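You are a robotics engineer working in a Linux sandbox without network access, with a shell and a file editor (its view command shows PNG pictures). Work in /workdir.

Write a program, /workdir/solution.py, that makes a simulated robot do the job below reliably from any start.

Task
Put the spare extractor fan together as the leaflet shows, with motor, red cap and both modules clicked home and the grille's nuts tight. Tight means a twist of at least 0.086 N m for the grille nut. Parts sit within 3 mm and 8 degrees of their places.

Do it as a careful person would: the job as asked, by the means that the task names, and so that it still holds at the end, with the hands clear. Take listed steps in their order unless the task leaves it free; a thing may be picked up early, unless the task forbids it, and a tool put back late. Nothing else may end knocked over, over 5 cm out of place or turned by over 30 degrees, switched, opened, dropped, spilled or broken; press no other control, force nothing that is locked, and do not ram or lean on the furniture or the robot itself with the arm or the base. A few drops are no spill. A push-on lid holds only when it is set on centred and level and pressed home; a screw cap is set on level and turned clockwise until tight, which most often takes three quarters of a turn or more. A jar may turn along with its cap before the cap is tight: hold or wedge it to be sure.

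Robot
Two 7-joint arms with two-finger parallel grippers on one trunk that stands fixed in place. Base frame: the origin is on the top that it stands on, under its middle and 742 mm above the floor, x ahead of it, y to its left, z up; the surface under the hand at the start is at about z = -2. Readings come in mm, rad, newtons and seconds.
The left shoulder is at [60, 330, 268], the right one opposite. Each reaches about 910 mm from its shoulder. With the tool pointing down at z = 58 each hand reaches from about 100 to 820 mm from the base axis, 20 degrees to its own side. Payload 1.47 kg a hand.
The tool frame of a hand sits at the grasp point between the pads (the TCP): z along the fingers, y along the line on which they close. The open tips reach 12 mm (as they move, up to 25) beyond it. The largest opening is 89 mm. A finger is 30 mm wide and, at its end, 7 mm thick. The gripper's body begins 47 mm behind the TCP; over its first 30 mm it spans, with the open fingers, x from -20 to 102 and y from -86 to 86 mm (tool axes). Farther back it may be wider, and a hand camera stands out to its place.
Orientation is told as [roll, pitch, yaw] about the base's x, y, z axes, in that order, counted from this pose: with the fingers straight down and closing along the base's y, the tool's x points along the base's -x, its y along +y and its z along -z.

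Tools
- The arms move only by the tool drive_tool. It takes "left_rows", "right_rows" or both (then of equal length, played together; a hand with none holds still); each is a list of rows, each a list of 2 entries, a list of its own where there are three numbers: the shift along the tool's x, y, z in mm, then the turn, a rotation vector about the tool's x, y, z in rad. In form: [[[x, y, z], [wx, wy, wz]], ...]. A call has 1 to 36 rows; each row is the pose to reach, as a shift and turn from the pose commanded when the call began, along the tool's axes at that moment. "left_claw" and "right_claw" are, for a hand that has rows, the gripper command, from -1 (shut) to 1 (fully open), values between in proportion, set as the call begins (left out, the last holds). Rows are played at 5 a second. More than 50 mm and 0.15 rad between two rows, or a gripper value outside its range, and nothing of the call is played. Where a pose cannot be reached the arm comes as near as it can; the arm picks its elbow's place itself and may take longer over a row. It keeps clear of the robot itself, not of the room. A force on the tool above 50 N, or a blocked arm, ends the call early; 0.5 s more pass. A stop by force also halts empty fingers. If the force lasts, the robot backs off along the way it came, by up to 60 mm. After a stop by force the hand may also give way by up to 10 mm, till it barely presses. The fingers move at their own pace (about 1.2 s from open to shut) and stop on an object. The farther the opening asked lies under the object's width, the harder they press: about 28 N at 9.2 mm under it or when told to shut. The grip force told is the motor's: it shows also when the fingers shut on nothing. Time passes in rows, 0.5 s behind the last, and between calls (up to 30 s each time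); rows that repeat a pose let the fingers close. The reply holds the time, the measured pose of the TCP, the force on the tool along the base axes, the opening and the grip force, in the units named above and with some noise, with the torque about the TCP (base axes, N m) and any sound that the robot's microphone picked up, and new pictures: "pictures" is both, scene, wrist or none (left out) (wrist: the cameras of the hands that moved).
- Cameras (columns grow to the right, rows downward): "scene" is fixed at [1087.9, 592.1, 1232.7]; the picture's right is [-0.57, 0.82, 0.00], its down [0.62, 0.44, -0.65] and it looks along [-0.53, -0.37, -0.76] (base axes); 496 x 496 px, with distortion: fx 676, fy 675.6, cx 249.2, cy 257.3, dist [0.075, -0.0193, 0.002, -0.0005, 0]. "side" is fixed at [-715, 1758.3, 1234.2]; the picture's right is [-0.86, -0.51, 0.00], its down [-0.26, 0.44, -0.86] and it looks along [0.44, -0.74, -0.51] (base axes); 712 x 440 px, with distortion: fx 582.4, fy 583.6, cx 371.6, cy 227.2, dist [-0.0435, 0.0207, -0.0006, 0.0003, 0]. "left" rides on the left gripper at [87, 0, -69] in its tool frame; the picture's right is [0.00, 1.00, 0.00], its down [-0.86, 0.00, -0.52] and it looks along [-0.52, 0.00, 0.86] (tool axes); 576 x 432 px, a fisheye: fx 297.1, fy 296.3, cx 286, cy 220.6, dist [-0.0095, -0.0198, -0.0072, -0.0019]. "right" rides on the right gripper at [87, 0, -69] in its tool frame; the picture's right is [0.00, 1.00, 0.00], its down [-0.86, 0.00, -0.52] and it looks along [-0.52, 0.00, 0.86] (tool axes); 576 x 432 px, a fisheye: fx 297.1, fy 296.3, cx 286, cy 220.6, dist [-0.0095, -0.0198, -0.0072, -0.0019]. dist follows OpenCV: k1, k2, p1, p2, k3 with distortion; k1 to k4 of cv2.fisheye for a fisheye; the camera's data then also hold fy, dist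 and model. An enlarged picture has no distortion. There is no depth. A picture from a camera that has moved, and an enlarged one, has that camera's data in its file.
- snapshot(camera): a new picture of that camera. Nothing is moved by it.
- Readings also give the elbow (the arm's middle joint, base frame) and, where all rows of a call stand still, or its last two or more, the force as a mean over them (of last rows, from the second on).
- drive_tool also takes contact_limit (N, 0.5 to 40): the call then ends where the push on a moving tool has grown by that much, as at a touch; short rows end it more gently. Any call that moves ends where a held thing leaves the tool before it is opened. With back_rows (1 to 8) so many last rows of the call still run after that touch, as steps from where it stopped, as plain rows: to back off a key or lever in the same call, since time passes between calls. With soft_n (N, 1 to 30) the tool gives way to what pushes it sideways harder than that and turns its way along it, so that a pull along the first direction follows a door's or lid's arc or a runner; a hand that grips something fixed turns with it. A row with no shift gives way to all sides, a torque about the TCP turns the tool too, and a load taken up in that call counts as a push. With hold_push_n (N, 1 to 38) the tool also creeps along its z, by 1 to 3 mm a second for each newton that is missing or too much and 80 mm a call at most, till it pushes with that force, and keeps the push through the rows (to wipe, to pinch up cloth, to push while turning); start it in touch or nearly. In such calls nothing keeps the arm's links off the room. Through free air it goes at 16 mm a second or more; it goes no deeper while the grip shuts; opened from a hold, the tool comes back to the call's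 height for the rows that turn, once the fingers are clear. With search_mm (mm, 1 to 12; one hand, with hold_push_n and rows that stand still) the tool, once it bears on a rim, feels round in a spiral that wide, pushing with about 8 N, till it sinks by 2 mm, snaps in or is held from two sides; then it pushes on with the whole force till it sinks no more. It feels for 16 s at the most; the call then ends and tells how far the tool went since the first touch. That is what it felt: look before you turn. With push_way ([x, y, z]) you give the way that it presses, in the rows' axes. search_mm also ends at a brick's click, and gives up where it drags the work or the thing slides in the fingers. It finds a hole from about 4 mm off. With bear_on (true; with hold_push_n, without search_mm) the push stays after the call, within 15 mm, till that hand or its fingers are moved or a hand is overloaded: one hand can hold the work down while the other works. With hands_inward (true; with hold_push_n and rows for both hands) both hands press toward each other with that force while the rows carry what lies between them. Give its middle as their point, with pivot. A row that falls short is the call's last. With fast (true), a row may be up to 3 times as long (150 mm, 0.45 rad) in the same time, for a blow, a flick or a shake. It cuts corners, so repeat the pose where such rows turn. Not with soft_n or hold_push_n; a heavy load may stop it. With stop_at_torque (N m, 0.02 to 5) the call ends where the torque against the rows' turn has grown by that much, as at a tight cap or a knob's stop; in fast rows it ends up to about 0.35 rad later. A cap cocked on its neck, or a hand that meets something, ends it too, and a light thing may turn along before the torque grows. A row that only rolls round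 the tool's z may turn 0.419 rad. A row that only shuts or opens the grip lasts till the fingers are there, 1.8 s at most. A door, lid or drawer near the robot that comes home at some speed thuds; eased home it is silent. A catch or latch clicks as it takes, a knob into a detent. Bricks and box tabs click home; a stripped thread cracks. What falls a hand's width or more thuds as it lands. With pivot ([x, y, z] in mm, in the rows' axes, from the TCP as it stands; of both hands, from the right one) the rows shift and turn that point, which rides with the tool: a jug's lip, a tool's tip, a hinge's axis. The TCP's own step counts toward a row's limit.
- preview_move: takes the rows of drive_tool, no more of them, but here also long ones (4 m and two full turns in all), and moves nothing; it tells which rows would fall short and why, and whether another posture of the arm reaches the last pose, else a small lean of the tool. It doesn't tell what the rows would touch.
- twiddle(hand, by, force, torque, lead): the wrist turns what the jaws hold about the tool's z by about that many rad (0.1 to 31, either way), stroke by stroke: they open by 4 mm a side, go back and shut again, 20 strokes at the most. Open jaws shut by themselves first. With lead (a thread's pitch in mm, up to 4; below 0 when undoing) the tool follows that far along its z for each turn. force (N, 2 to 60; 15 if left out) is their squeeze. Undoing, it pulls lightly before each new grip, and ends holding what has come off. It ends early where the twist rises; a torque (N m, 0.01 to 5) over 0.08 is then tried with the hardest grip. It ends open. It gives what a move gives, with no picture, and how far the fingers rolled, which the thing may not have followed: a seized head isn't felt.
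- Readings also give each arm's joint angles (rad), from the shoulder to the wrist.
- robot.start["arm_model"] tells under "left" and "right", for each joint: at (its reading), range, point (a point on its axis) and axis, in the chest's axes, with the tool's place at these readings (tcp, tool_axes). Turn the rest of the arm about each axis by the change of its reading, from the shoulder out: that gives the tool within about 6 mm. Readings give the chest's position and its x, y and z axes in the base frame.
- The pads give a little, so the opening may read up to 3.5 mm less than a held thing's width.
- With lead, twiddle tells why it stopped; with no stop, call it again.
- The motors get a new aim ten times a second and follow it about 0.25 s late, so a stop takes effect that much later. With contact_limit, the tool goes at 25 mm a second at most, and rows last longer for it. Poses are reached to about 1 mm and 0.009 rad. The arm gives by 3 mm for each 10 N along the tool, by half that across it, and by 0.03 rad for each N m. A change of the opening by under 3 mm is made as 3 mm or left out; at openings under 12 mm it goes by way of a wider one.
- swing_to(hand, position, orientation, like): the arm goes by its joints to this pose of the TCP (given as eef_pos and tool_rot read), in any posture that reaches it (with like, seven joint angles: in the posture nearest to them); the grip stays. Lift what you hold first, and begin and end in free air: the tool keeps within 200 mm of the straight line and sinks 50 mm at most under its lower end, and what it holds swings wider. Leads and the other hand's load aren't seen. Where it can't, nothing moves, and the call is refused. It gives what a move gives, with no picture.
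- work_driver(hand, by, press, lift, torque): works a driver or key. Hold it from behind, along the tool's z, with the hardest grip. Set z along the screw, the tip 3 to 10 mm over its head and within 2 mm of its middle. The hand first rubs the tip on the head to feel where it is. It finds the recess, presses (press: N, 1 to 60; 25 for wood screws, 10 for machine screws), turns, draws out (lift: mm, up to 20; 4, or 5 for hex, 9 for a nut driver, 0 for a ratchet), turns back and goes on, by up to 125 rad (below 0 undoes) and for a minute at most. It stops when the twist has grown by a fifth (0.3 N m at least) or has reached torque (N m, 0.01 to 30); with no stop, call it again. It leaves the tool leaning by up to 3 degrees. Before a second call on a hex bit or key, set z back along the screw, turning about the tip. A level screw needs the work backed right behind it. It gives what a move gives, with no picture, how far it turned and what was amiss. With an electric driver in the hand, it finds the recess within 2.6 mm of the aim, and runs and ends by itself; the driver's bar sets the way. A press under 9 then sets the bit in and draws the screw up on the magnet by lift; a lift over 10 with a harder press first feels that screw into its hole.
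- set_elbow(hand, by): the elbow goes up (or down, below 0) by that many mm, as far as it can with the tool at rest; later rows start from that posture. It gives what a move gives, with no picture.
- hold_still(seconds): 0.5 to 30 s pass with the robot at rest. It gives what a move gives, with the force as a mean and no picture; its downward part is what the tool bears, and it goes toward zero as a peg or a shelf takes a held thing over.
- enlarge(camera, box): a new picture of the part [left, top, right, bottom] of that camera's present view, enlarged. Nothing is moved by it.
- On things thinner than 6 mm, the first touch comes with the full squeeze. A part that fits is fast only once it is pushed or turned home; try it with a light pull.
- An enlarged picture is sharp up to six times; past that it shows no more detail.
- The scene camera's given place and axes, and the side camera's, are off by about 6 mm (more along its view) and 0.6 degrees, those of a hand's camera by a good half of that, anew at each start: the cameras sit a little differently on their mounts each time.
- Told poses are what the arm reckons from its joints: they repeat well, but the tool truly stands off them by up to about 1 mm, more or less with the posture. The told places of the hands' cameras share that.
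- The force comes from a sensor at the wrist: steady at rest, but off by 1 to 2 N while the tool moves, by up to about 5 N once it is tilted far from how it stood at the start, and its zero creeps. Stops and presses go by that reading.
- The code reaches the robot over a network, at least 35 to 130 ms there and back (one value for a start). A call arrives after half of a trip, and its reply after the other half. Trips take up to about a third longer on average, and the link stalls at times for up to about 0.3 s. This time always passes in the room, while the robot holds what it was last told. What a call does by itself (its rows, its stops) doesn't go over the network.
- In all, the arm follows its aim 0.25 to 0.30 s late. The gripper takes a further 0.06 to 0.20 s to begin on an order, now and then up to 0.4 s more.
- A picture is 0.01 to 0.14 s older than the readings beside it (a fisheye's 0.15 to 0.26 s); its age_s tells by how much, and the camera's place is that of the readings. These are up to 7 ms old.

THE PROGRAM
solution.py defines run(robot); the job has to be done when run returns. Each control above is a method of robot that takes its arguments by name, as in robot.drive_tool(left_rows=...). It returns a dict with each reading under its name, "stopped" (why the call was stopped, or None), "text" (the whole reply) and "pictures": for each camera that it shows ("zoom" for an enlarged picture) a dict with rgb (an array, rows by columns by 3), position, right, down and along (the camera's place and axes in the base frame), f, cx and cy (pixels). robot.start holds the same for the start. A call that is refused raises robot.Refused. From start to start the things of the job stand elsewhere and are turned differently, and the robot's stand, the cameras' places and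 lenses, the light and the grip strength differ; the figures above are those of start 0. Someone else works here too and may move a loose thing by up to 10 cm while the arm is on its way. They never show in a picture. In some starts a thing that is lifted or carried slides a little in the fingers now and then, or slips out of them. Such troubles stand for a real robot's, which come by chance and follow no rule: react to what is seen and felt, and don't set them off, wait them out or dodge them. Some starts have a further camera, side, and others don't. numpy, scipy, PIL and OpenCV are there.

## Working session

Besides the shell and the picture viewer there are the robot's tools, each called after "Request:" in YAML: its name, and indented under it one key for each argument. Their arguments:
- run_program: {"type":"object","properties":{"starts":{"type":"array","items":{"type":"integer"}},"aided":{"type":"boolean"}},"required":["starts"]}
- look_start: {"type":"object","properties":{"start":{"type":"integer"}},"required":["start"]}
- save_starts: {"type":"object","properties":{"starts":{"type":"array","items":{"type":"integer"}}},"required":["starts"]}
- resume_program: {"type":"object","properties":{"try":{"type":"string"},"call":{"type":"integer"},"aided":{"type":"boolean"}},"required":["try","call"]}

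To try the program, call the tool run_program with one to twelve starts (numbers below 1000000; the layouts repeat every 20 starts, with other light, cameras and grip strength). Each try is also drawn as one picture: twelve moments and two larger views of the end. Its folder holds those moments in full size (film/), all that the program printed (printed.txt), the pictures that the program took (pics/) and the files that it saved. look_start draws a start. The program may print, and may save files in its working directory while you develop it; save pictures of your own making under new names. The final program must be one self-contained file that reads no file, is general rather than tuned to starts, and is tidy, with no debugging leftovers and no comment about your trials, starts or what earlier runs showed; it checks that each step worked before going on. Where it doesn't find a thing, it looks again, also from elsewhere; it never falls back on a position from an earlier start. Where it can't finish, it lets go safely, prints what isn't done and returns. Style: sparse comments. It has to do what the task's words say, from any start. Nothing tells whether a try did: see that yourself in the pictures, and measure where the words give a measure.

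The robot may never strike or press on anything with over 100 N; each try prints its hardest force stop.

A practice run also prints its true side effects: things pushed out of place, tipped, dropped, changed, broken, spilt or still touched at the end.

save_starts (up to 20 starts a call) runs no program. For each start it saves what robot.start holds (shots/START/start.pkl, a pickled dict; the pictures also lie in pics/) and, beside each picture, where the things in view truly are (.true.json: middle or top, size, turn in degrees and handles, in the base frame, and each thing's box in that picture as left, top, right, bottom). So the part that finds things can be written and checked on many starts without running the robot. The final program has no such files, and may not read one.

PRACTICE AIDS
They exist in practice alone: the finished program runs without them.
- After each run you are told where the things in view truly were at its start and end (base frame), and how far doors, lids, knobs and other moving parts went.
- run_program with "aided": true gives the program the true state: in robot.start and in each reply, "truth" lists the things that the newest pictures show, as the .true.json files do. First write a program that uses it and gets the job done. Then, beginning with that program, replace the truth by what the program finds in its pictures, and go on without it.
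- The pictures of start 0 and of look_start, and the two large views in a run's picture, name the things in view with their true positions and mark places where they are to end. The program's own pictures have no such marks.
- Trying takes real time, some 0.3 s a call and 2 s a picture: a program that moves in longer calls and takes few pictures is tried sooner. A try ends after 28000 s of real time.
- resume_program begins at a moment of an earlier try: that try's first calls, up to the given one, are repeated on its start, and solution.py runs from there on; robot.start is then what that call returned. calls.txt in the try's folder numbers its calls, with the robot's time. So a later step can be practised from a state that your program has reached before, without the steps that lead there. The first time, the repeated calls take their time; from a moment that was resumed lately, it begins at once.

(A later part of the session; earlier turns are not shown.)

```bash
cd /workdir; cat > t0.py <<'E'
import json,glob,pickle
import numpy as np
from PIL import Image
for s in range(20):
    th={}
    for f in glob.glob(f'shots/{s}/pics/*.true.json'):
        for t in json.load(open(f))['things']:
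            th[(t['name'],tuple(t['centre']))]=t
    d=pickle.load(open(f'shots/{s}/start.pkl','rb'))
    print('---',s,d['left_eef_pos'],d['right_eef_pos'],list(d['pictures']))
    for k,t in sorted(th.items()):
        print('  ',t['name'][:18].ljust(18),t['centre'],t['size'],t['yaw'],t['tilt'],t['foot_top_z'])
for cam in ['scene','left','right']:
    ims=[np.array(Image.open(f'shots/{s}/pics/000_{cam}.png').convert('RGB')) for s in range(20)]
    print([i.shape for i in ims][:20])
E
python3 t0.py
```

```text
--- 0 [419.6, 195.1, 268.0] [436.8, -154.0, 291.9] ['scene', 'right', 'left', 'side']
   damp sensor module [434.0, 278.0, 19.0] [24.0, 32.0, 34.0] -83.0 0 [2.0, 36.0]
   fan cover tray     [287.0, -215.0, 4.0] [240.0, 270.0, 12.0] -81.0 0 [-2.0, 10.0]
   fan grille         [332.0, -208.0, 24.0] [190.0, 150.0, 44.0] -81.0 0 [2.0, 46.0]
   fan impeller       [419.0, 393.0, 13.0] [87.0, 90.0, 22.0] -83.0 0 [2.0, 24.0]
   fan leaflet        [617.0, 66.0, 130.0] [420.0, 193.0, 265.0] -95.0 0 [-2.0, 263.0]
   fan motor          [313.0, 262.0, 33.0] [40.0, 44.0, 62.0] -83.0 0 [2.0, 64.0]
   fan parts tray     [366.0, 335.0, 4.0] [240.0, 270.0, 12.0] -83.0 0 [-2.0, 10.0]
   grille nut         [203.0, -177.0, 10.0] [26.0, 26.0, 16.0] -81.0 0 [2.0, 18.0]
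   grille nut         [218.0, -276.0, 10.0] [26.0, 26.0, 16.0] -81.0 0 [2.0, 18.0]
   impeller cap       [306.0, 332.0, 9.0] [24.0, 24.0, 16.0] -83.0 0 [2.0, 17.0]
   spare fan housing  [346.0, 60.0, 43.0] [190.0, 150.0, 90.0] -87.0 0 [-2.0, 88.0]
   timer module       [297.0, 401.0, 19.0] [24.0, 44.0, 34.0] -83.0 0 [2.0, 36.0]
--- 1 [425.8, 181.8, 277.5] [362.3, -147.5, 337.6] ['scene', 'right', 'left', 'side']
   damp sensor module [433.0, 226.0, 20.0] [24.0, 32.0, 34.0] -93.0 0 [2.0, 37.0]
   fan cover tray     [299.0, -272.0, 4.0] [240.0, 270.0, 12.0] -92.0 0 [-2.0, 10.0]
   fan grille         [344.0, -273.0, 24.0] [190.0, 150.0, 44.0] -92.0 0 [2.0, 46.0]
   fan impeller       [440.0, 342.0, 13.0] [87.0, 90.0, 22.0] -93.0 0 [2.0, 24.0]
   fan leaflet        [614.0, -10.0, 131.0] [420.0, 193.0, 265.0] -92.0 0 [-2.0, 264.0]
   fan motor          [311.0, 233.0, 33.0] [40.0, 44.0, 62.0] -93.0 0 [2.0, 64.0]
   fan parts tray     [377.0, 294.0, 4.0] [240.0, 270.0, 12.0] -93.0 0 [-2.0, 10.0]
   grille nut         [219.0, -319.0, 10.0] [26.0, 26.0, 16.0] -92.0 0 [2.0, 18.0]
   grille nut         [223.0, -219.0, 10.0] [26.0, 26.0, 16.0] -92.0 0 [2.0, 18.0]
   impeller cap       [317.0, 303.0, 10.0] [24.0, 24.0, 16.0] -93.0 0 [2.0, 18.0]
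   spare fan housing  [336.0, -15.0, 43.0] [190.0, 150.0, 90.0] -96.0 0 [-2.0, 88.0]
   timer module       [321.0, 373.0, 20.0] [24.0, 44.0, 34.0] -93.0 0 [2.0, 37.0]
--- 2 [335.8, 201.7, 364.3] [379.5, -100.5, 291.9] ['scene', 'right', 'left', 'side']
   damp sensor module [323.0, 300.0, 13.0] [24.0, 32.0, 34.0] -85.0 0 [-4.0, 31.0]
   fan cover tray     [306.0, -206.0, -2.0] [240.0, 270.0, 12.0] -83.0 0 [-8.0, 4.0]
   fan grille         [351.0, -200.0, 18.0] [190.0, 150.0, 44.0] -83.0 0 [-4.0, 40.0]
   fan impeller       [312.0, 415.0, 7.0] [87.0, 90.0, 22.0] -85.0 0 [-4.0, 18.0]
   fan leaflet        [534.0, 115.0, 125.0] [420.0, 193.0, 265.0] -85.0 0 [-8.0, 258.0]
   fan motor          [201.0, 288.0, 27.0] [40.0, 44.0, 62.0] -85.0 0 [-4.0, 58.0]
   fan parts tray     [257.0, 359.0, -2.0] [240.0, 270.0, 12.0] -85.0 0 [-8.0, 4.0]
   grille nut         [223.0, -166.0, 4.0] [26.0, 26.0, 16.0] -83.0 0 [-4.0, 12.0]
   grille nut         [235.0, -266.0, 4.0] [26.0, 26.0, 16.0] -83.0 0 [-4.0, 12.0]
   impeller cap       [197.0, 358.0, 4.0] [24.0, 24.0, 16.0] -85.0 0 [-4.0, 12.0]
   spare fan housing  [264.0, 93.0, 37.0] [190.0, 150.0, 90.0] -84.0 0 [-8.0, 82.0]
   timer module       [190.0, 428.0, 13.0] [24.0, 44.0, 34.0] -85.0 0 [-4.0, 31.0]
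--- 3 [422.5, 189.1, 264.0] [358.3, -157.5, 334.1] ['scene', 'right', 'left', 'side']
   damp sensor module [392.0, 249.0, 12.0] [24.0, 32.0, 34.0] -87.0 0 [-5.0, 29.0]
   fan cover tray     [292.0, -242.0, -3.0] [240.0, 270.0, 12.0] -70.0 0 [-9.0, 3.0]
   fan grille         [335.0, -226.0, 17.0] [190.0, 150.0, 44.0] -70.0 0 [-5.0, 39.0]
   fan impeller       [387.0, 365.0, 6.0] [87.0, 90.0, 22.0] -87.0 0 [-5.0, 17.0]
   fan leaflet        [596.0, 80.0, 123.0] [420.0, 193.0, 265.0] -87.0 0 [-9.0, 256.0]
   fan motor          [270.0, 244.0, 26.0] [40.0, 44.0, 62.0] -87.0 0 [-5.0, 57.0]
   fan parts tray     [329.0, 312.0, -3.0] [240.0, 270.0, 12.0] -87.0 0 [-9.0, 3.0]
   grille nut         [202.0, -221.0, 3.0] [26.0, 26.0, 16.0] -70.0 0 [-5.0, 11.0]
   grille nut         [236.0, -315.0, 3.0] [26.0, 26.0, 16.0] -70.0 0 [-5.0, 11.0]
   impeller cap       [269.0, 314.0, 2.0] [24.0, 24.0, 16.0] -87.0 0 [-5.0, 10.0]
   spare fan housing  [338.0, 48.0, 36.0] [190.0, 150.0, 90.0] -88.0 0 [-9.0, 81.0]
   timer module       [266.0, 384.0, 12.0] [24.0, 44.0, 34.0] -87.0 0 [-5.0, 29.0]
--- 4 [384.0, 78.3, 285.3] [489.9, -362.9, 284.9] ['scene', 'right', 'left', 'side']
   damp sensor module [410.0, 116.0, 14.0] [24.0, 32.0, 34.0] -95.0 0 [-3.0, 31.0]
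   fan cover tray     [312.0, -362.0, -1.0] [240.0, 270.0, 12.0] -100.0 0 [-7.0, 5.0]
   fan grille         [357.0, -370.0, 19.0] [190.0, 150.0, 44.0] -100.0 0 [-3.0, 41.0]
   fan impeller       [420.0, 232.0, 8.0] [87.0, 90.0, 22.0] -95.0 0 [-3.0, 19.0]
   fan leaflet        [611.0, -86.0, 125.0] [420.0, 193.0, 265.0] -91.0 0 [-7.0, 258.0]
   fan motor          [288.0, 127.0, 28.0] [40.0, 44.0, 62.0] -95.0 0 [-3.0, 59.0]
   fan parts tray     [356.0, 187.0, -1.0] [240.0, 270.0, 12.0] -95.0 0 [-7.0, 5.0]
   grille nut         [227.0, -397.0, 5.0] [26.0, 26.0, 16.0] -100.0 0 [-3.0, 13.0]
   grille nut         [245.0, -298.0, 5.0] [26.0, 26.0, 16.0] -100.0 0 [-3.0, 13.0]
   impeller cap       [296.0, 197.0, 4.0] [24.0, 24.0, 16.0] -95.0 0 [-3.0, 12.0]
   spare fan housing  [374.0, -77.0, 38.0] [190.0, 150.0, 90.0] 83.0 0 [-7.0, 83.0]
   timer module       [303.0, 267.0, 14.0] [24.0, 44.0, 34.0] -95.0 0 [-3.0, 31.0]
--- 5 [431.0, 168.7, 299.6] [361.7, -149.8, 314.1] ['scene', 'right', 'left', 'side']
   damp sensor module [348.0, 226.0, 18.0] [24.0, 32.0, 34.0] -84.0 0 [1.0, 36.0]
   fan cover tray     [294.0, -285.0, 3.0] [240.0, 270.0, 12.0] -87.0 0 [-3.0, 9.0]
   fan grille         [339.0, -283.0, 23.0] [190.0, 150.0, 44.0] -87.0 0 [1.0, 45.0]
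   fan impeller       [335.0, 341.0, 12.0] [87.0, 90.0, 22.0] -84.0 0 [1.0, 23.0]
   fan leaflet        [562.0, 84.0, 130.0] [420.0, 193.0, 265.0] -84.0 0 [-3.0, 263.0]
   fan motor          [227.0, 212.0, 32.0] [40.0, 44.0, 62.0] -84.0 0 [1.0, 63.0]
   fan parts tray     [281.0, 284.0, 3.0] [240.0, 270.0, 12.0] -84.0 0 [-3.0, 9.0]
   grille nut         [213.0, -239.0, 9.0] [26.0, 26.0, 16.0] -87.0 0 [1.0, 17.0]
   grille nut         [218.0, -339.0, 9.0] [26.0, 26.0, 16.0] -87.0 0 [1.0, 17.0]
   impeller cap       [221.0, 282.0, 9.0] [24.0, 24.0, 16.0] -84.0 0 [1.0, 17.0]
   spare fan housing  [308.0, 23.0, 42.0] [190.0, 150.0, 90.0] -70.0 0 [-3.0, 87.0]
   timer module       [213.0, 351.0, 18.0] [24.0, 44.0, 34.0] -84.0 0 [1.0, 36.0]
--- 6 [330.7, 209.9, 366.2] [379.7, -97.9, 332.3] ['scene', 'right', 'left', 'side']
   damp sensor module [403.0, 271.0, 15.0] [24.0, 32.0, 34.0] -100.0 0 [-2.0, 32.0]
   fan cover tray     [293.0, -200.0, 0.0] [240.0, 270.0, 12.0] -102.0 0 [-6.0, 6.0]
   fan grille         [337.0, -210.0, 20.0] [190.0, 150.0, 44.0] -102.0 0 [-2.0, 42.0]
   fan impeller       [424.0, 385.0, 9.0] [87.0, 90.0, 22.0] -100.0 0 [-2.0, 20.0]
   fan leaflet        [596.0, 61.0, 126.0] [420.0, 193.0, 265.0] -96.0 0 [-6.0, 259.0]
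   fan motor          [283.0, 293.0, 29.0] [40.0, 44.0, 62.0] -100.0 0 [-2.0, 60.0]
   fan parts tray     [356.0, 346.0, 0.0] [240.0, 270.0, 12.0] -100.0 0 [-6.0, 6.0]
   grille nut         [206.0, -233.0, 6.0] [26.0, 26.0, 16.0] -102.0 0 [-2.0, 14.0]
   grille nut         [227.0, -135.0, 6.0] [26.0, 26.0, 16.0] -102.0 0 [-2.0, 14.0]
   impeller cap       [298.0, 361.0, 5.0] [24.0, 24.0, 16.0] -100.0 0 [-2.0, 13.0]
   spare fan housing  [315.0, 93.0, 39.0] [190.0, 150.0, 90.0] -95.0 0 [-6.0, 84.0]
   timer module       [310.0, 430.0, 15.0] [24.0, 44.0, 34.0] -100.0 0 [-2.0, 32.0]
--- 7 [387.5, 55.2, 314.8] [406.8, -345.4, 256.0] ['scene', 'right', 'left', 'side']
   damp sensor module [422.0, 139.0, 11.0] [24.0, 32.0, 34.0] -88.0 0 [-6.0, 29.0]
   fan cover tray     [333.0, -330.0, -4.0] [240.0, 270.0, 12.0] -95.0 0 [-10.0, 2.0]
   fan grille         [377.0, -333.0, 16.0] [190.0, 150.0, 44.0] -95.0 0 [-6.0, 38.0]
   fan impeller       [417.0, 255.0, 5.0] [87.0, 90.0, 22.0] -88.0 0 [-6.0, 16.0]
   fan leaflet        [615.0, -59.0, 123.0] [420.0, 193.0, 265.0] -93.0 0 [-10.0, 256.0]
   fan motor          [300.0, 134.0, 25.0] [40.0, 44.0, 62.0] -88.0 0 [-6.0, 56.0]
   fan parts tray     [359.0, 202.0, -4.0] [240.0, 270.0, 12.0] -88.0 0 [-10.0, 2.0]
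   grille nut         [251.0, -373.0, 2.0] [26.0, 26.0, 16.0] -95.0 0 [-6.0, 10.0]
   grille nut         [259.0, -273.0, 2.0] [26.0, 26.0, 16.0] -95.0 0 [-6.0, 10.0]
   impeller cap       [299.0, 204.0, 2.0] [24.0, 24.0, 16.0] -88.0 0 [-6.0, 10.0]
   spare fan housing  [338.0, -58.0, 35.0] [190.0, 150.0, 90.0] -95.0 0 [-10.0, 80.0]
   timer module       [296.0, 274.0, 11.0] [24.0, 44.0, 34.0] -88.0 0 [-6.0, 29.0]
--- 8 [403.9, 278.0, 309.1] [442.5, -136.3, 290.9] ['scene', 'right', 'left', 'side']
   damp sensor module [385.0, 252.0, 21.0] [24.0, 32.0, 34.0] -94.0 0 [3.0, 38.0]
   fan cover tray     [295.0, -202.0, 5.0] [240.0, 270.0, 12.0] -103.0 0 [-1.0, 11.0]
   fan grille         [339.0, -212.0, 25.0] [190.0, 150.0, 44.0] -103.0 0 [3.0, 47.0]
   fan impeller       [394.0, 367.0, 14.0] [87.0, 90.0, 22.0] -94.0 0 [3.0, 25.0]
   fan leaflet        [597.0, 85.0, 132.0] [420.0, 193.0, 265.0] -89.0 0 [-1.0, 265.0]
   fan motor          [263.0, 260.0, 34.0] [40.0, 44.0, 62.0] -94.0 0 [3.0, 65.0]
   fan parts tray     [330.0, 321.0, 5.0] [240.0, 270.0, 12.0] -94.0 0 [-1.0, 11.0]
   grille nut         [207.0, -233.0, 11.0] [26.0, 26.0, 16.0] -103.0 0 [3.0, 19.0]
   grille nut         [230.0, -136.0, 11.0] [26.0, 26.0, 16.0] -103.0 0 [3.0, 19.0]
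   impeller cap       [271.0, 330.0, 11.0] [24.0, 24.0, 16.0] -94.0 0 [3.0, 19.0]
   spare fan housing  [330.0, 64.0, 44.0] [190.0, 150.0, 90.0] -95.0 0 [-1.0, 89.0]
   timer module       [276.0, 400.0, 21.0] [24.0, 44.0, 34.0] -94.0 0 [3.0, 38.0]
--- 9 [437.0, 152.2, 268.7] [358.9, -156.5, 357.7] ['scene', 'right', 'left', 'side']
   damp sensor module [398.0, 226.0, 13.0] [24.0, 32.0, 34.0] -100.0 0 [-4.0, 30.0]
   fan cover tray     [300.0, -250.0, -2.0] [240.0, 270.0, 12.0] -70.0 0 [-8.0, 4.0]
   fan grille         [342.0, -234.0, 18.0] [190.0, 150.0, 44.0] -70.0 0 [-4.0, 40.0]
   fan impeller       [419.0, 339.0, 7.0] [87.0, 90.0, 22.0] -100.0 0 [-4.0, 18.0]
   fan leaflet        [607.0, 16.0, 124.0] [420.0, 193.0, 265.0] -92.0 0 [-8.0, 257.0]
   fan motor          [278.0, 248.0, 27.0] [40.0, 44.0, 62.0] -100.0 0 [-4.0, 58.0]
   fan parts tray     [351.0, 300.0, -2.0] [240.0, 270.0, 12.0] -100.0 0 [-8.0, 4.0]
   grille nut         [210.0, -230.0, 4.0] [26.0, 26.0, 16.0] -70.0 0 [-4.0, 12.0]
   grille nut         [244.0, -324.0, 4.0] [26.0, 26.0, 16.0] -70.0 0 [-4.0, 12.0]
   impeller cap       [293.0, 316.0, 4.0] [24.0, 24.0, 16.0] -100.0 0 [-4.0, 11.0]
   spare fan housing  [330.0, 36.0, 37.0] [190.0, 150.0, 90.0] -89.0 0 [-8.0, 82.0]
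   timer module       [306.0, 385.0, 13.0] [24.0, 44.0, 34.0] -100.0 0 [-4.0, 30.0]
--- 10 [333.3, 205.8, 348.9] [357.3, -162.7, 363.0] ['scene', 'right', 'left', 'side']
   damp sensor module [436.0, 241.0, 16.0] [24.0, 32.0, 34.0] -91.0 0 [-1.0, 34.0]
   fan cover tray     [350.0, -229.0, 1.0] [240.0, 270.0, 12.0] -91.0 0 [-5.0, 7.0]
   fan grille         [395.0, -229.0, 21.0] [190.0, 150.0, 44.0] -91.0 0 [-1.0, 43.0]
   fan impeller       [437.0, 357.0, 10.0] [87.0, 90.0, 22.0] -91.0 0 [-1.0, 21.0]
   fan leaflet        [625.0, 32.0, 128.0] [420.0, 193.0, 265.0] -93.0 0 [-5.0, 261.0]
   fan motor          [314.0, 243.0, 30.0] [40.0, 44.0, 62.0] -91.0 0 [-1.0, 61.0]
   fan parts tray     [377.0, 307.0, 1.0] [240.0, 270.0, 12.0] -91.0 0 [-5.0, 7.0]
   grille nut         [271.0, -278.0, 7.0] [26.0, 26.0, 16.0] -91.0 0 [-1.0, 15.0]
   grille nut         [272.0, -178.0, 7.0] [26.0, 26.0, 16.0] -91.0 0 [-1.0, 15.0]
   impeller cap       [317.0, 313.0, 7.0] [24.0, 24.0, 16.0] -91.0 0 [-1.0, 15.0]
   spare fan housing  [356.0, 33.0, 40.0] [190.0, 150.0, 90.0] -97.0 0 [-5.0, 85.0]
   timer module       [318.0, 383.0, 16.0] [24.0, 44.0, 34.0] -91.0 0 [-1.0, 34.0]
--- 11 [362.8, 147.5, 321.8] [460.9, -212.8, 291.1] ['scene', 'right', 'left', 'side']
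   damp sensor module [346.0, 238.0, 18.0] [24.0, 32.0, 34.0] -82.0 0 [1.0, 35.0]
   fan cover tray     [289.0, -261.0, 3.0] [240.0, 270.0, 12.0] -106.0 0 [-3.0, 9.0]
   fan grille         [332.0, -274.0, 23.0] [190.0, 150.0, 44.0] -106.0 0 [1.0, 45.0]
   fan impeller       [329.0, 352.0, 12.0] [87.0, 90.0, 22.0] -82.0 0 [1.0, 23.0]
   fan leaflet        [557.0, 45.0, 129.0] [420.0, 193.0, 265.0] -88.0 0 [-3.0, 262.0]
   fan motor          [224.0, 221.0, 32.0] [40.0, 44.0, 62.0] -82.0 0 [1.0, 63.0]
   fan parts tray     [277.0, 294.0, 3.0] [240.0, 270.0, 12.0] -82.0 0 [-3.0, 9.0]
   grille nut         [200.0, -287.0, 9.0] [26.0, 26.0, 16.0] -106.0 0 [1.0, 17.0]
   grille nut         [228.0, -191.0, 9.0] [26.0, 26.0, 16.0] -106.0 0 [1.0, 17.0]
   impeller cap       [217.0, 290.0, 8.0] [24.0, 24.0, 16.0] -82.0 0 [1.0, 16.0]
   spare fan housing  [292.0, 18.0, 42.0] [190.0, 150.0, 90.0] -86.0 0 [-3.0, 87.0]
   timer module       [207.0, 360.0, 18.0] [24.0, 44.0, 34.0] -82.0 0 [1.0, 35.0]
--- 12 [514.3, 20.6, 283.1] [439.7, -366.5, 281.6] ['scene', 'right', 'left', 'side']
   damp sensor module [392.0, 140.0, 19.0] [24.0, 32.0, 34.0] -82.0 0 [2.0, 36.0]
   fan cover tray     [338.0, -345.0, 4.0] [240.0, 270.0, 12.0] -88.0 0 [-2.0, 10.0]
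   fan grille         [383.0, -344.0, 24.0] [190.0, 150.0, 44.0] -88.0 0 [2.0, 46.0]
   fan impeller       [375.0, 254.0, 13.0] [87.0, 90.0, 22.0] -82.0 0 [2.0, 24.0]
   fan leaflet        [622.0, -25.0, 130.0] [420.0, 193.0, 265.0] -85.0 0 [-2.0, 263.0]
   fan motor          [271.0, 122.0, 33.0] [40.0, 44.0, 62.0] -82.0 0 [2.0, 64.0]
   fan parts tray     [323.0, 196.0, 4.0] [240.0, 270.0, 12.0] -82.0 0 [-2.0, 10.0]
   grille nut         [259.0, -298.0, 10.0] [26.0, 26.0, 16.0] -88.0 0 [2.0, 18.0]
   grille nut         [262.0, -398.0, 10.0] [26.0, 26.0, 16.0] -88.0 0 [2.0, 18.0]
   impeller cap       [263.0, 192.0, 10.0] [24.0, 24.0, 16.0] -82.0 0 [2.0, 17.0]
   spare fan housing  [348.0, -69.0, 43.0] [190.0, 150.0, 90.0] -76.0 0 [-2.0, 88.0]
   timer module       [253.0, 261.0, 19.0] [24.0, 44.0, 34.0] -82.0 0 [2.0, 36.0]
--- 13 [379.9, 91.7, 335.6] [364.9, -284.5, 350.1] ['scene', 'right', 'left', 'side']
   damp sensor module [380.0, 175.0, 13.0] [24.0, 32.0, 34.0] -86.0 0 [-4.0, 31.0]
   fan cover tray     [357.0, -321.0, -2.0] [240.0, 270.0, 12.0] -81.0 0 [-8.0, 4.0]
   fan grille         [402.0, -314.0, 18.0] [190.0, 150.0, 44.0] -81.0 0 [-4.0, 40.0]
   fan impeller       [371.0, 290.0, 7.0] [87.0, 90.0, 22.0] -86.0 0 [-4.0, 18.0]
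   fan leaflet        [602.0, -28.0, 125.0] [420.0, 193.0, 265.0] -82.0 0 [-8.0, 258.0]
   fan motor          [258.0, 165.0, 27.0] [40.0, 44.0, 62.0] -86.0 0 [-4.0, 58.0]
   fan parts tray     [315.0, 235.0, -2.0] [240.0, 270.0, 12.0] -86.0 0 [-8.0, 4.0]
   grille nut         [272.0, -284.0, 4.0] [26.0, 26.0, 16.0] -81.0 0 [-4.0, 12.0]
   grille nut         [288.0, -382.0, 4.0] [26.0, 26.0, 16.0] -81.0 0 [-4.0, 12.0]
   impeller cap       [255.0, 235.0, 4.0] [24.0, 24.0, 16.0] -86.0 0 [-4.0, 12.0]
   spare fan housing  [322.0, -41.0, 37.0] [190.0, 150.0, 90.0] -89.0 0 [-8.0, 82.0]
   timer module       [250.0, 305.0, 13.0] [24.0, 44.0, 34.0] -86.0 0 [-4.0, 31.0]
--- 14 [386.1, 339.7, 287.8] [462.9, -12.6, 273.6] ['scene', 'right', 'left', 'side']
   damp sensor module [426.0, 303.0, 16.0] [24.0, 32.0, 34.0] -89.0 0 [-1.0, 33.0]
   fan cover tray     [273.0, -146.0, 1.0] [240.0, 270.0, 12.0] -83.0 0 [-5.0, 7.0]
   fan grille         [317.0, -141.0, 21.0] [190.0, 150.0, 44.0] -83.0 0 [-1.0, 43.0]
   fan impeller       [425.0, 419.0, 10.0] [87.0, 90.0, 22.0] -89.0 0 [-1.0, 21.0]
   fan leaflet        [607.0, 81.0, 127.0] [420.0, 193.0, 265.0] -95.0 0 [-5.0, 260.0]
   fan motor          [304.0, 301.0, 30.0] [40.0, 44.0, 62.0] -89.0 0 [-1.0, 61.0]
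   fan parts tray     [365.0, 367.0, 1.0] [240.0, 270.0, 12.0] -89.0 0 [-5.0, 7.0]
   grille nut         [189.0, -105.0, 7.0] [26.0, 26.0, 16.0] -83.0 0 [-1.0, 15.0]
   grille nut         [201.0, -205.0, 7.0] [26.0, 26.0, 16.0] -83.0 0 [-1.0, 15.0]
   impeller cap       [305.0, 371.0, 7.0] [24.0, 24.0, 16.0] -89.0 0 [-1.0, 14.0]
   spare fan housing  [343.0, 117.0, 40.0] [190.0, 150.0, 90.0] -101.0 0 [-5.0, 85.0]
   timer module       [304.0, 441.0, 16.0] [24.0, 44.0, 34.0] -89.0 0 [-1.0, 33.0]
--- 15 [399.1, 233.4, 270.4] [431.6, -167.8, 292.9] ['scene', 'right', 'left', 'side']
   damp sensor module [388.0, 273.0, 14.0] [24.0, 32.0, 34.0] -79.0 0 [-3.0, 31.0]
   fan cover tray     [367.0, -238.0, -1.0] [240.0, 270.0, 12.0] -84.0 0 [-7.0, 5.0]
   fan grille         [412.0, -234.0, 19.0] [190.0, 150.0, 44.0] -84.0 0 [-3.0, 41.0]
   fan impeller       [365.0, 387.0, 8.0] [87.0, 90.0, 22.0] -79.0 0 [-3.0, 19.0]
   fan leaflet        [608.0, 67.0, 125.0] [420.0, 193.0, 265.0] -84.0 0 [-7.0, 258.0]
   fan motor          [268.0, 249.0, 28.0] [40.0, 44.0, 62.0] -79.0 0 [-3.0, 59.0]
   fan parts tray     [316.0, 325.0, -1.0] [240.0, 270.0, 12.0] -79.0 0 [-7.0, 5.0]
   grille nut         [285.0, -196.0, 5.0] [26.0, 26.0, 16.0] -84.0 0 [-3.0, 13.0]
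   grille nut         [295.0, -295.0, 5.0] [26.0, 26.0, 16.0] -84.0 0 [-3.0, 13.0]
   impeller cap       [256.0, 318.0, 4.0] [24.0, 24.0, 16.0] -79.0 0 [-3.0, 12.0]
   spare fan housing  [334.0, 27.0, 38.0] [190.0, 150.0, 90.0] -81.0 0 [-7.0, 83.0]
   timer module       [242.0, 387.0, 14.0] [24.0, 44.0, 34.0] -79.0 0 [-3.0, 31.0]
--- 16 [432.3, 401.0, 316.3] [459.8, -47.3, 269.2] ['scene', 'right', 'left', 'side']
   damp sensor module [388.0, 321.0, 19.0] [24.0, 32.0, 34.0] -86.0 0 [2.0, 36.0]
   fan cover tray     [337.0, -163.0, 4.0] [240.0, 270.0, 12.0] -99.0 0 [-2.0, 10.0]
   fan grille         [382.0, -170.0, 24.0] [190.0, 150.0, 44.0] -99.0 0 [2.0, 46.0]
   fan impeller       [381.0, 436.0, 13.0] [87.0, 90.0, 22.0] -86.0 0 [2.0, 24.0]
   fan leaflet        [601.0, 71.0, 130.0] [420.0, 193.0, 265.0] -86.0 0 [-2.0, 263.0]
   fan motor          [266.0, 313.0, 33.0] [40.0, 44.0, 62.0] -86.0 0 [2.0, 64.0]
   fan parts tray     [324.0, 382.0, 4.0] [240.0, 270.0, 12.0] -86.0 0 [-2.0, 10.0]
   grille nut         [252.0, -200.0, 10.0] [26.0, 26.0, 16.0] -99.0 0 [2.0, 18.0]
   grille nut         [268.0, -101.0, 10.0] [26.0, 26.0, 16.0] -99.0 0 [2.0, 18.0]
   impeller cap       [264.0, 383.0, 9.0] [24.0, 24.0, 16.0] -86.0 0 [2.0, 17.0]
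   spare fan housing  [361.0, 138.0, 43.0] [190.0, 150.0, 90.0] -75.0 0 [-2.0, 88.0]
   timer module       [260.0, 453.0, 19.0] [24.0, 44.0, 34.0] -86.0 0 [2.0, 36.0]
--- 17 [382.7, 82.7, 304.3] [394.6, -240.6, 277.2] ['scene', 'right', 'left', 'side']
   damp sensor module [398.0, 177.0, 15.0] [24.0, 32.0, 34.0] -88.0 0 [-2.0, 33.0]
   fan cover tray     [291.0, -298.0, 0.0] [240.0, 270.0, 12.0] -82.0 0 [-6.0, 6.0]
   fan grille         [335.0, -292.0, 20.0] [190.0, 150.0, 44.0] -82.0 0 [-2.0, 42.0]
   fan impeller       [395.0, 293.0, 9.0] [87.0, 90.0, 22.0] -88.0 0 [-2.0, 20.0]
   fan leaflet        [586.0, -43.0, 127.0] [420.0, 193.0, 265.0] -94.0 0 [-6.0, 260.0]
   fan motor          [276.0, 174.0, 29.0] [40.0, 44.0, 62.0] -88.0 0 [-2.0, 60.0]
   fan parts tray     [336.0, 240.0, 0.0] [240.0, 270.0, 12.0] -88.0 0 [-6.0, 6.0]
   grille nut         [207.0, -259.0, 6.0] [26.0, 26.0, 16.0] -82.0 0 [-2.0, 14.0]
   grille nut         [220.0, -358.0, 6.0] [26.0, 26.0, 16.0] -82.0 0 [-2.0, 14.0]
   impeller cap       [276.0, 244.0, 6.0] [24.0, 24.0, 16.0] -88.0 0 [-2.0, 14.0]
   spare fan housing  [315.0, -25.0, 39.0] [190.0, 150.0, 90.0] -103.0 0 [-6.0, 84.0]
   timer module       [274.0, 314.0, 15.0] [24.0, 44.0, 34.0] -88.0 0 [-2.0, 33.0]
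--- 18 [338.7, 197.1, 363.5] [451.2, -102.1, 283.2] ['scene', 'right', 'left', 'side']
   damp sensor module [412.0, 264.0, 19.0] [24.0, 32.0, 34.0] -94.0 0 [1.0, 36.0]
   fan cover tray     [310.0, -195.0, 3.0] [240.0, 270.0, 12.0] -92.0 0 [-3.0, 9.0]
   fan grille         [355.0, -197.0, 23.0] [190.0, 150.0, 44.0] -92.0 0 [1.0, 45.0]
   fan impeller       [420.0, 379.0, 12.0] [87.0, 90.0, 22.0] -94.0 0 [1.0, 23.0]
   fan leaflet        [601.0, 41.0, 130.0] [420.0, 193.0, 265.0] -95.0 0 [-3.0, 263.0]
   fan motor          [290.0, 272.0, 32.0] [40.0, 44.0, 62.0] -94.0 0 [1.0, 63.0]
   fan parts tray     [357.0, 333.0, 3.0] [240.0, 270.0, 12.0] -94.0 0 [-3.0, 9.0]
   grille nut         [230.0, -242.0, 9.0] [26.0, 26.0, 16.0] -92.0 0 [1.0, 17.0]
   grille nut         [234.0, -142.0, 9.0] [26.0, 26.0, 16.0] -92.0 0 [1.0, 17.0]
   impeller cap       [297.0, 342.0, 9.0] [24.0, 24.0, 16.0] -94.0 0 [1.0, 17.0]
   spare fan housing  [330.0, 91.0, 42.0] [190.0, 150.0, 90.0] -103.0 0 [-3.0, 87.0]
   timer module       [302.0, 412.0, 19.0] [24.0, 44.0, 34.0] -94.0 0 [1.0, 36.0]
--- 19 [338.5, 196.4, 358.5] [358.5, -156.1, 328.4] ['scene', 'right', 'left', 'side']
   damp sensor module [436.0, 248.0, 17.0] [24.0, 32.0, 34.0] -92.0 0 [0.0, 34.0]
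   fan cover tray     [297.0, -217.0, 2.0] [240.0, 270.0, 12.0] -104.0 0 [-4.0, 8.0]
   fan grille         [340.0, -228.0, 22.0] [190.0, 150.0, 44.0] -104.0 0 [0.0, 44.0]
   fan impeller       [440.0, 364.0, 11.0] [87.0, 90.0, 22.0] -92.0 0 [0.0, 22.0]
   fan leaflet        [607.0, -46.0, 128.0] [420.0, 193.0, 265.0] -97.0 0 [-4.0, 261.0]
   fan motor          [314.0, 252.0, 31.0] [40.0, 44.0, 62.0] -92.0 0 [0.0, 62.0]
   fan parts tray     [379.0, 315.0, 2.0] [240.0, 270.0, 12.0] -92.0 0 [-4.0, 8.0]
   grille nut         [209.0, -247.0, 8.0] [26.0, 26.0, 16.0] -104.0 0 [0.0, 16.0]
   grille nut         [233.0, -150.0, 8.0] [26.0, 26.0, 16.0] -104.0 0 [0.0, 16.0]
   impeller cap       [319.0, 322.0, 7.0] [24.0, 24.0, 16.0] -92.0 0 [0.0, 15.0]
   spare fan housing  [334.0, 34.0, 41.0] [190.0, 150.0, 90.0] -100.0 0 [-4.0, 86.0]
   timer module       [321.0, 392.0, 17.0] [24.0, 44.0, 34.0] -92.0 0 [0.0, 34.0]
[(496, 496, 3), (496, 496, 3), (496, 496, 3), (496, 496, 3), (496, 496, 3), (496, 496, 3), (496, 496, 3), (496, 496, 3), (496, 496, 3), (496, 496, 3), (496, 496, 3), (496, 496, 3), (496, 496, 3), (496, 496, 3), (496, 496, 3), (496, 496, 3), (496, 496, 3), (496, 496, 3), (496, 496, 3), (496, 496, 3)]
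[(432, 576, 3), (432, 576, 3), (432, 576, 3), (432, 576, 3), (432, 576, 3), (432, 576, 3), (432, 576, 3), (432, 576, 3), (432, 576, 3), (432, 576, 3), (432, 576, 3), (432, 576, 3), (432, 576, 3), (432, 576, 3), (432, 576, 3), (432, 576, 3), (432, 576, 3), (432, 576, 3), (432, 576, 3), (432, 576, 3)]
[(432, 576, 3), (432, 576, 3), (432, 576, 3), (432, 576, 3), (432, 576, 3), (432, 576, 3), (432, 576, 3), (432, 576, 3), (432, 576, 3), (432, 576, 3), (432, 576, 3), (432, 576, 3), (432, 576, 3), (432, 576, 3), (432, 576, 3), (432, 576, 3), (432, 576, 3), (432, 576, 3), (432, 576, 3), (432, 576, 3)]
```

```bash
cd /workdir; mkdir -p v; cat > mont.py <<'E'
import sys
from PIL import Image, ImageDraw
def mont(files,out,cols=4,scale=1.0,labels=None):
    ims=[Image.open(f).convert('RGB') if isinstance(f,str) else Image.fromarray(f) for f in files]
    w=max(i.width for i in ims);h=max(i.height for i in ims)
    w=int(w*scale);h=int(h*scale)
    rows=(len(ims)+cols-1)//cols
    M=Image.new('RGB',(w*cols,h*rows))
    for k,i in enumerate(ims):
        i=i.resize((int(i.width*scale),int(i.height*scale)),Image.LANCZOS)
        ImageDraw.Draw(i).text((3,3),labels[k] if labels else (files[k][-30:] if isinstance(files[k],str) else str(k)),fill=(255,0,255))
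        M.paste(i,((k%cols)*w,(k//cols)*h))
    M.save(out)
if __name__=='__main__':
    mont(sys.argv[4:],sys.argv[1],int(sys.argv[2]),float(sys.argv[3]))
E
python3 mont.py v/sc.png 4 0.9 $(for s in 0 1 2 3 4 5 6 7 8 9 10 11; do echo shots/$s/pics/000_scene.png; done)
python3 mont.py v/le.png 3 1 $(for s in 0 1 2 3 4 5 6 7 8; do echo shots/$s/pics/000_left.png; done)
```

```text
(no output)
```

View /workdir/v/sc.png

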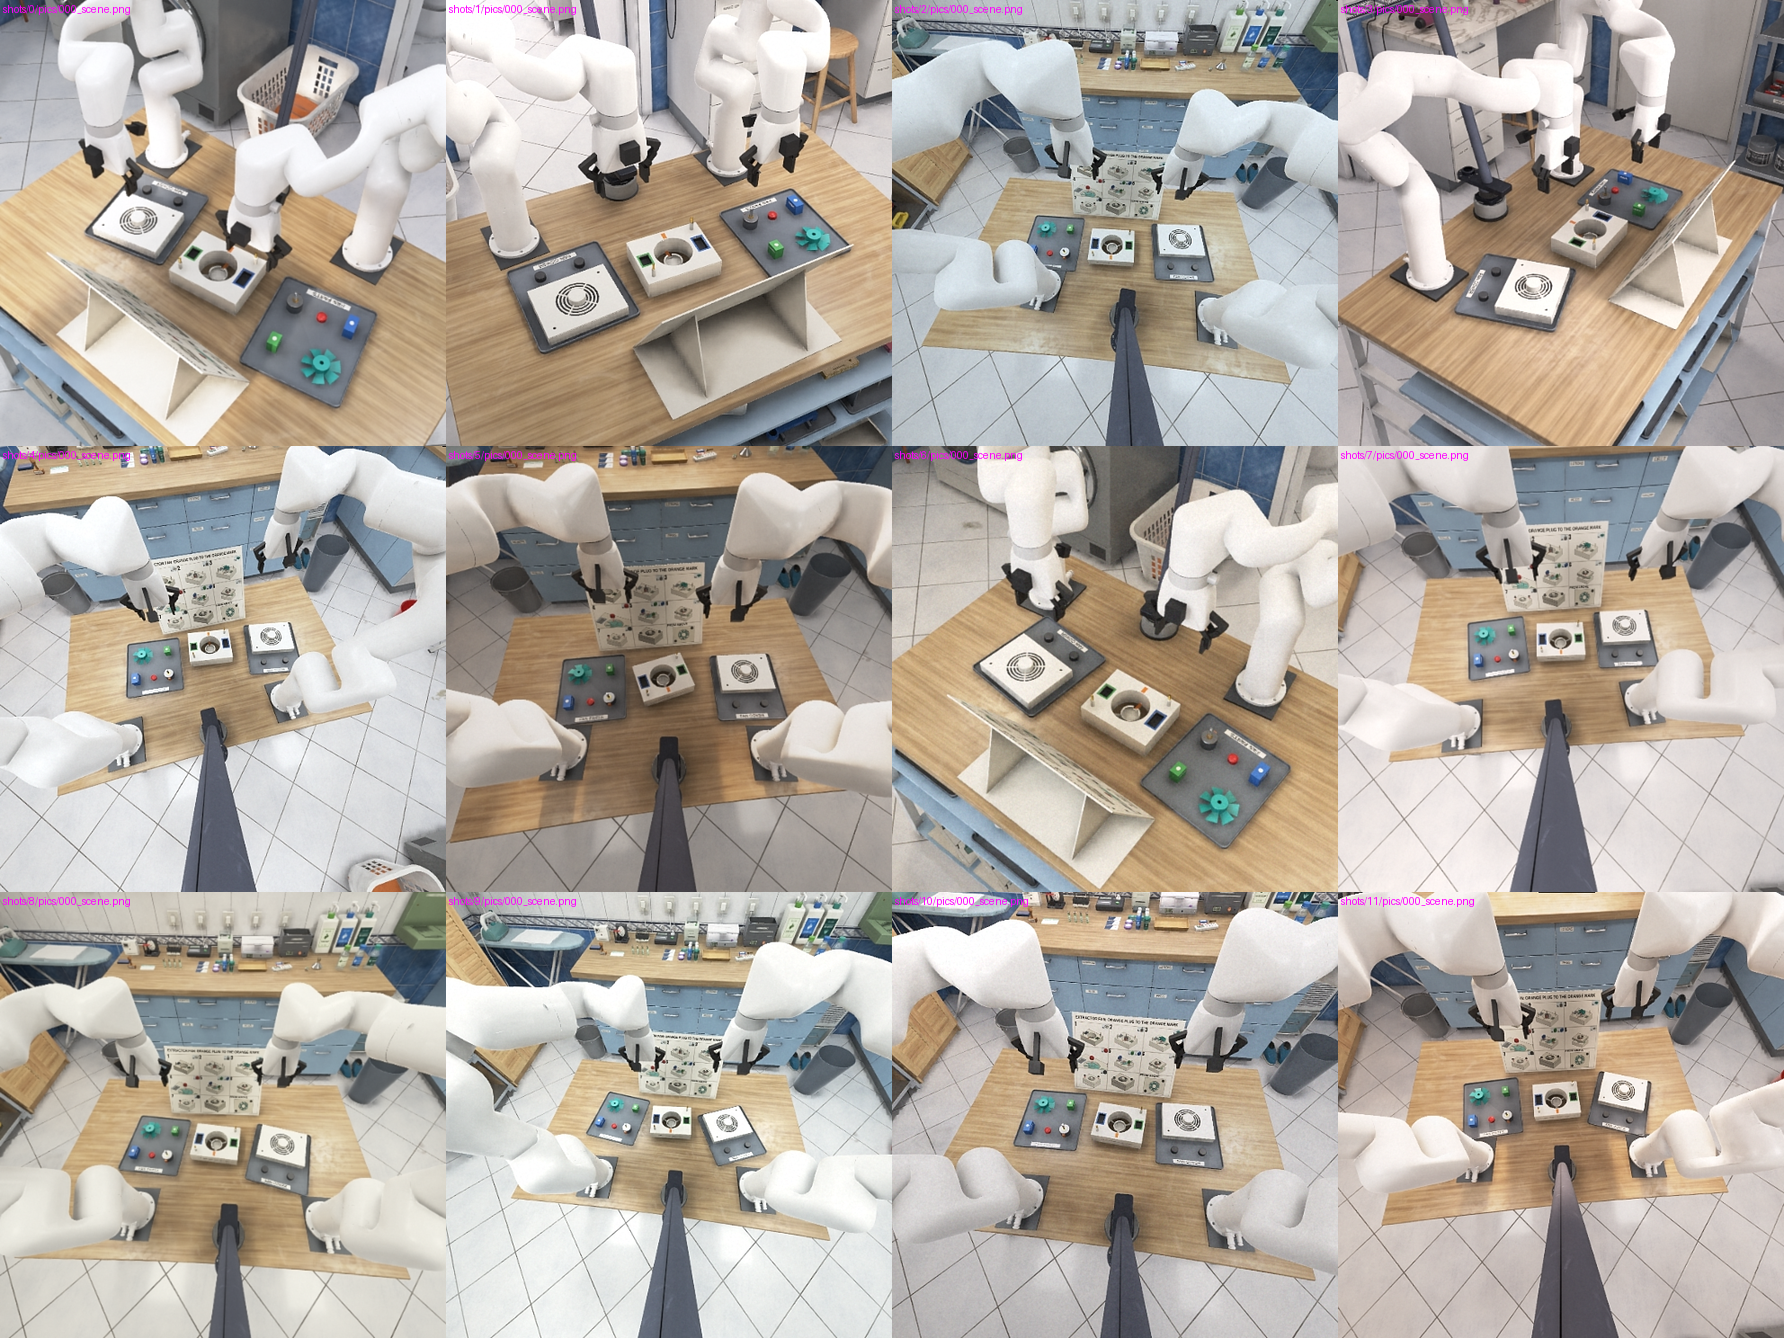

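View /workdir/v/le.png

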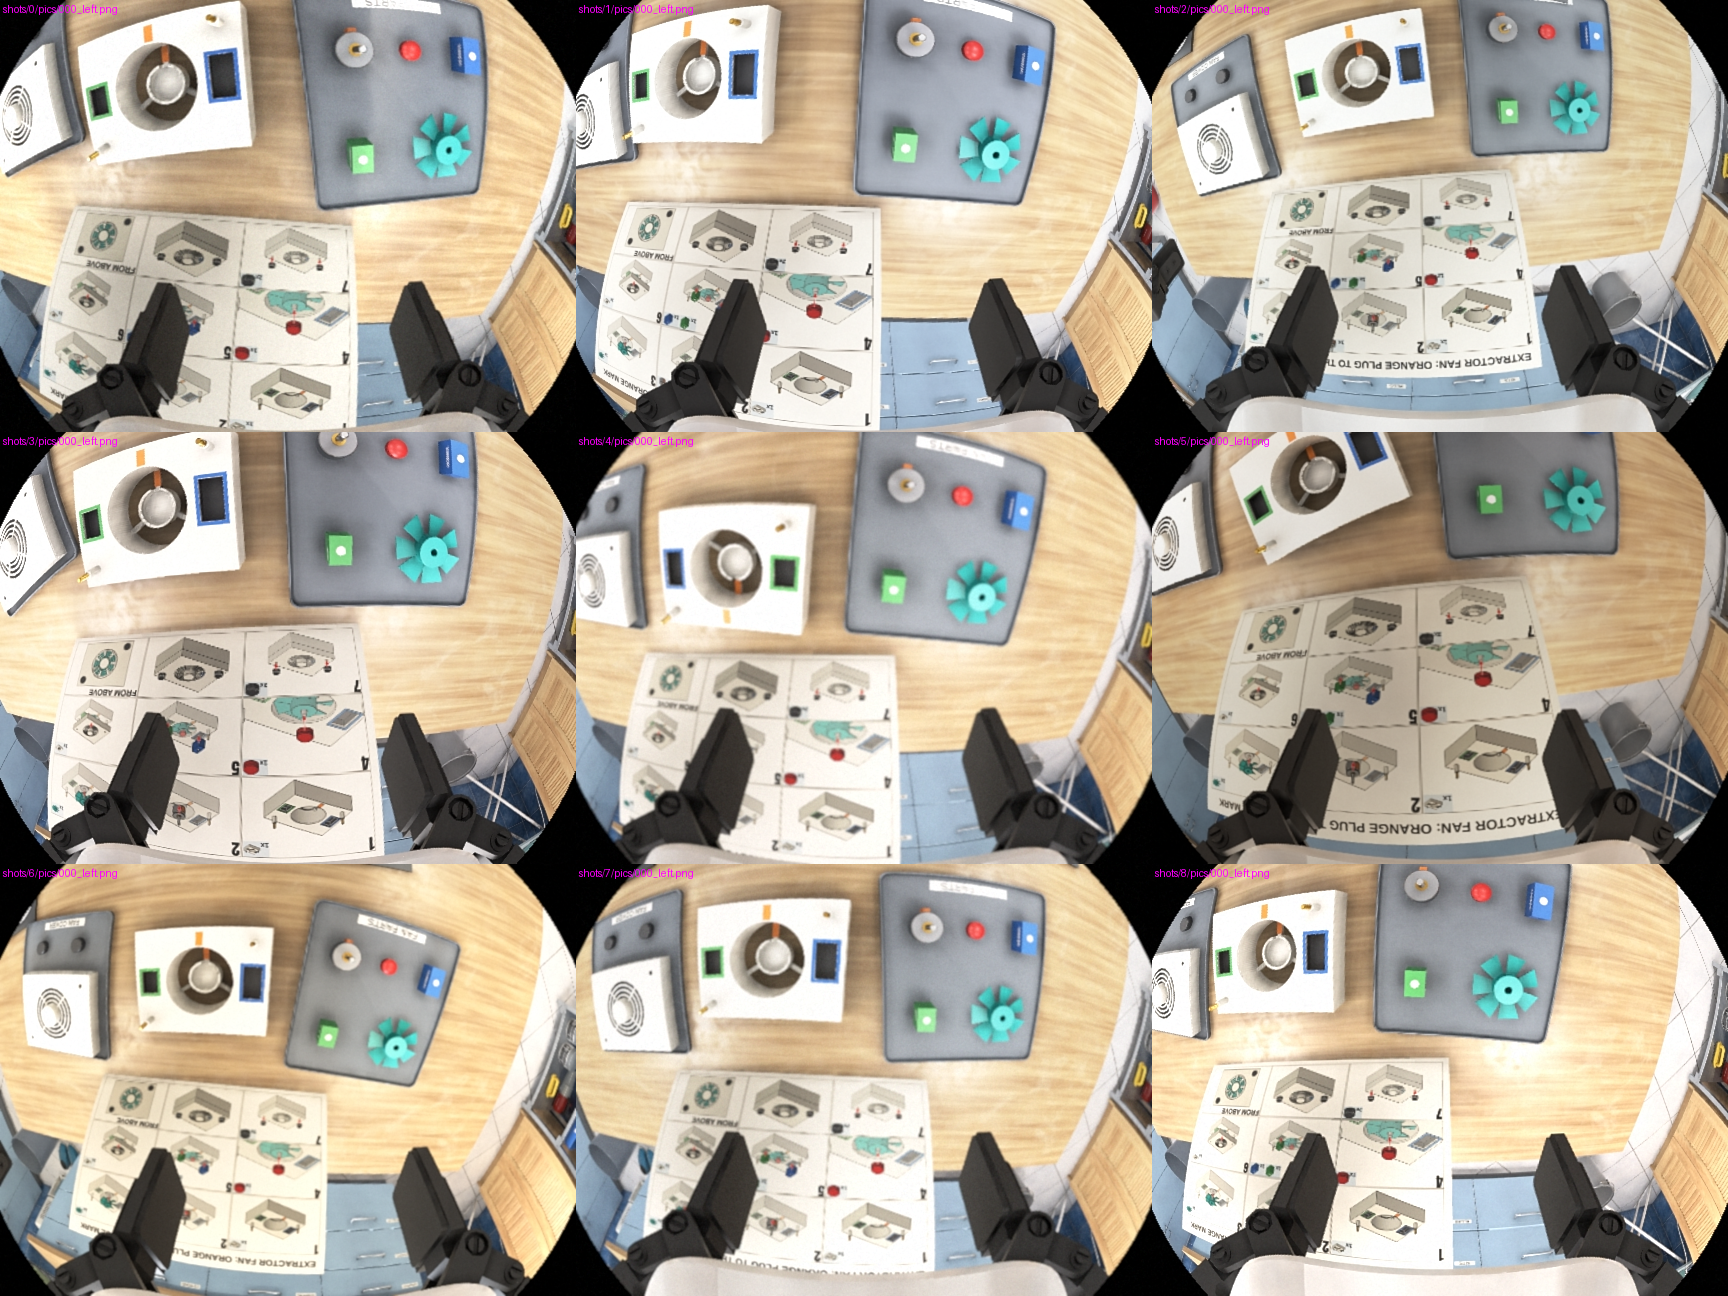

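```bash
cd /workdir; cat > base0.py <<'E'
import numpy as np, cv2, pickle
from scipy.spatial.transform import Rotation as Rot

DOWN = np.diag([-1.0, 1.0, -1.0])

def axes(rpy):
    return Rot.from_euler('xyz', rpy).as_matrix() @ DOWN

class B:
    def __init__(s, robot):
        s.r = robot; s.last = robot.start; s.n = 0
    def upd(s, r):
        if 'left_eef_pos' in r: s.last = r
        return r
    def pose(s, h):
        return np.array(s.last[h + '_eef_pos'], float), axes(s.last[h + '_tool_rot'])
    def move(s, h, p, rpy, step=40, claw=None, hold=0, **kw):
        p0, R0 = s.pose(h)
        d = R0.T @ (np.array(p, float) - p0)
        w = Rot.from_matrix(R0.T @ axes(rpy)).as_rotvec()
        n = int(max(1, np.ceil(np.linalg.norm(d) / step), np.ceil(np.linalg.norm(w) / 0.14)))
        rows = [[(d * k / n).tolist(), (w * k / n).tolist()] for k in range(1, n + 1)]
        rows += [rows[-1]] * hold
        a = {h + '_rows': rows}
        if claw is not None: a[h + '_claw'] = claw
        r = s.upd(s.r.drive_tool(**a, **kw))
        print('move', h, np.round(p, 1), '->', r[h + '_eef_pos'], r[h + '_tool_rot'], 'F', r[h + '_wrist_force'], 'w', r[h + '_width'], r['stopped'], 't', r['time'])
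        return r
    def save(s, name, r):
        pickle.dump(r, open(name + '.pkl', 'wb'))
    def snap(s, cam, name):
        r = s.r.snapshot(camera=cam); s.save(name, r); return r
    def zoom(s, cam, box, name):
        r = s.r.enlarge(camera=cam, box=[int(b) for b in box]); s.save(name, r); return r

def project(pic, P):
    P = np.atleast_2d(np.array(P, float)) - pic['position']
    x, y, z = P @ pic['right'], P @ pic['down'], P @ pic['along']
    if pic.get('model') == 'fisheye':
        r = np.hypot(x, y) + 1e-9; th = np.arctan2(r, z); k = pic['dist']
        td = th * (1 + k[0] * th**2 + k[1] * th**4 + k[2] * th**6 + k[3] * th**8)
        a, b = x / r * td, y / r * td
    else:
        a, b = x / z, y / z
    return np.stack([pic['cx'] + pic['f'] * a, pic['cy'] + pic.get('fy', pic['f']) * b], 1)
E
cat base0.py > solution.py; cat >> solution.py <<'E'

def run(robot):
    b = B(robot)
    T = {}
    for t in robot.start['truth']:
        T.setdefault(t['name'], t)
    print(robot.start['truth'])
    b.move('right', [380, -280, 290], [0, 0, 0])
    b.move('left', [400, 80, 330], [0, -0.8, 0])
    r = b.snap('left', 'leaf')
    print(r['text'], r.keys())
    pic = r['pictures']['left']
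    c = project(pic, [595, 66, 130])[0]
    r = b.zoom('left', [c[0]-190, max(0,c[1]-150), c[0]+190, c[1]+150], 'leafz')
    print(r['text'], {k: (v.shape if k == 'rgb' else v) for k, v in r['pictures']['zoom'].items()})
    for i, dx in enumerate((-110, 0, 110)):
        for j, dy in enumerate((-75, 0, 75)):
            b.zoom('left', [c[0]+dx-65, max(0,c[1]+dy-50), c[0]+dx+65, c[1]+dy+50], f'leaf{i}{j}')
    def top(h, name, dist, half, pitch=0.545, yaw=0, tag=''):
        t = T[name]
        P = np.array(t['centre']); 
        R = axes([0, pitch, yaw])
        along = R @ np.array([-0.5184, 0, 0.8551])
        tcp = P - along * dist - R @ np.array([87, 0, -69])
        b.move(h, tcp, [0, pitch, yaw])
        nm = name.replace(' ', '_') + tag
        pic = b.snap(h, nm)['pictures'][h]
        c = project(pic, P)[0]; k = half / dist * 297
        r = b.zoom(h, [c[0]-k, c[1]-k, c[0]+k, c[1]+k], nm + '_z')
        print({k: (v.shape if k == 'rgb' else v) for k, v in r['pictures']['zoom'].items()})
    b.move('left', [380, 80, 280], [0, 0, 0])
    top('left', 'spare fan housing', 250, 120)
    top('left', 'fan motor', 200, 45)
    top('left', 'impeller cap', 220, 40)
    top('left', 'timer module', 210, 40)
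    top('left', 'fan impeller', 210, 55)
    top('left', 'damp sensor module', 210, 40)
    b.move('left', [380, 300, 250], [0, 0, 0])
    top('right', 'fan grille', 250, 120)
    top('right', 'grille nut', 210, 40)
E
```

```text
(no output)
```

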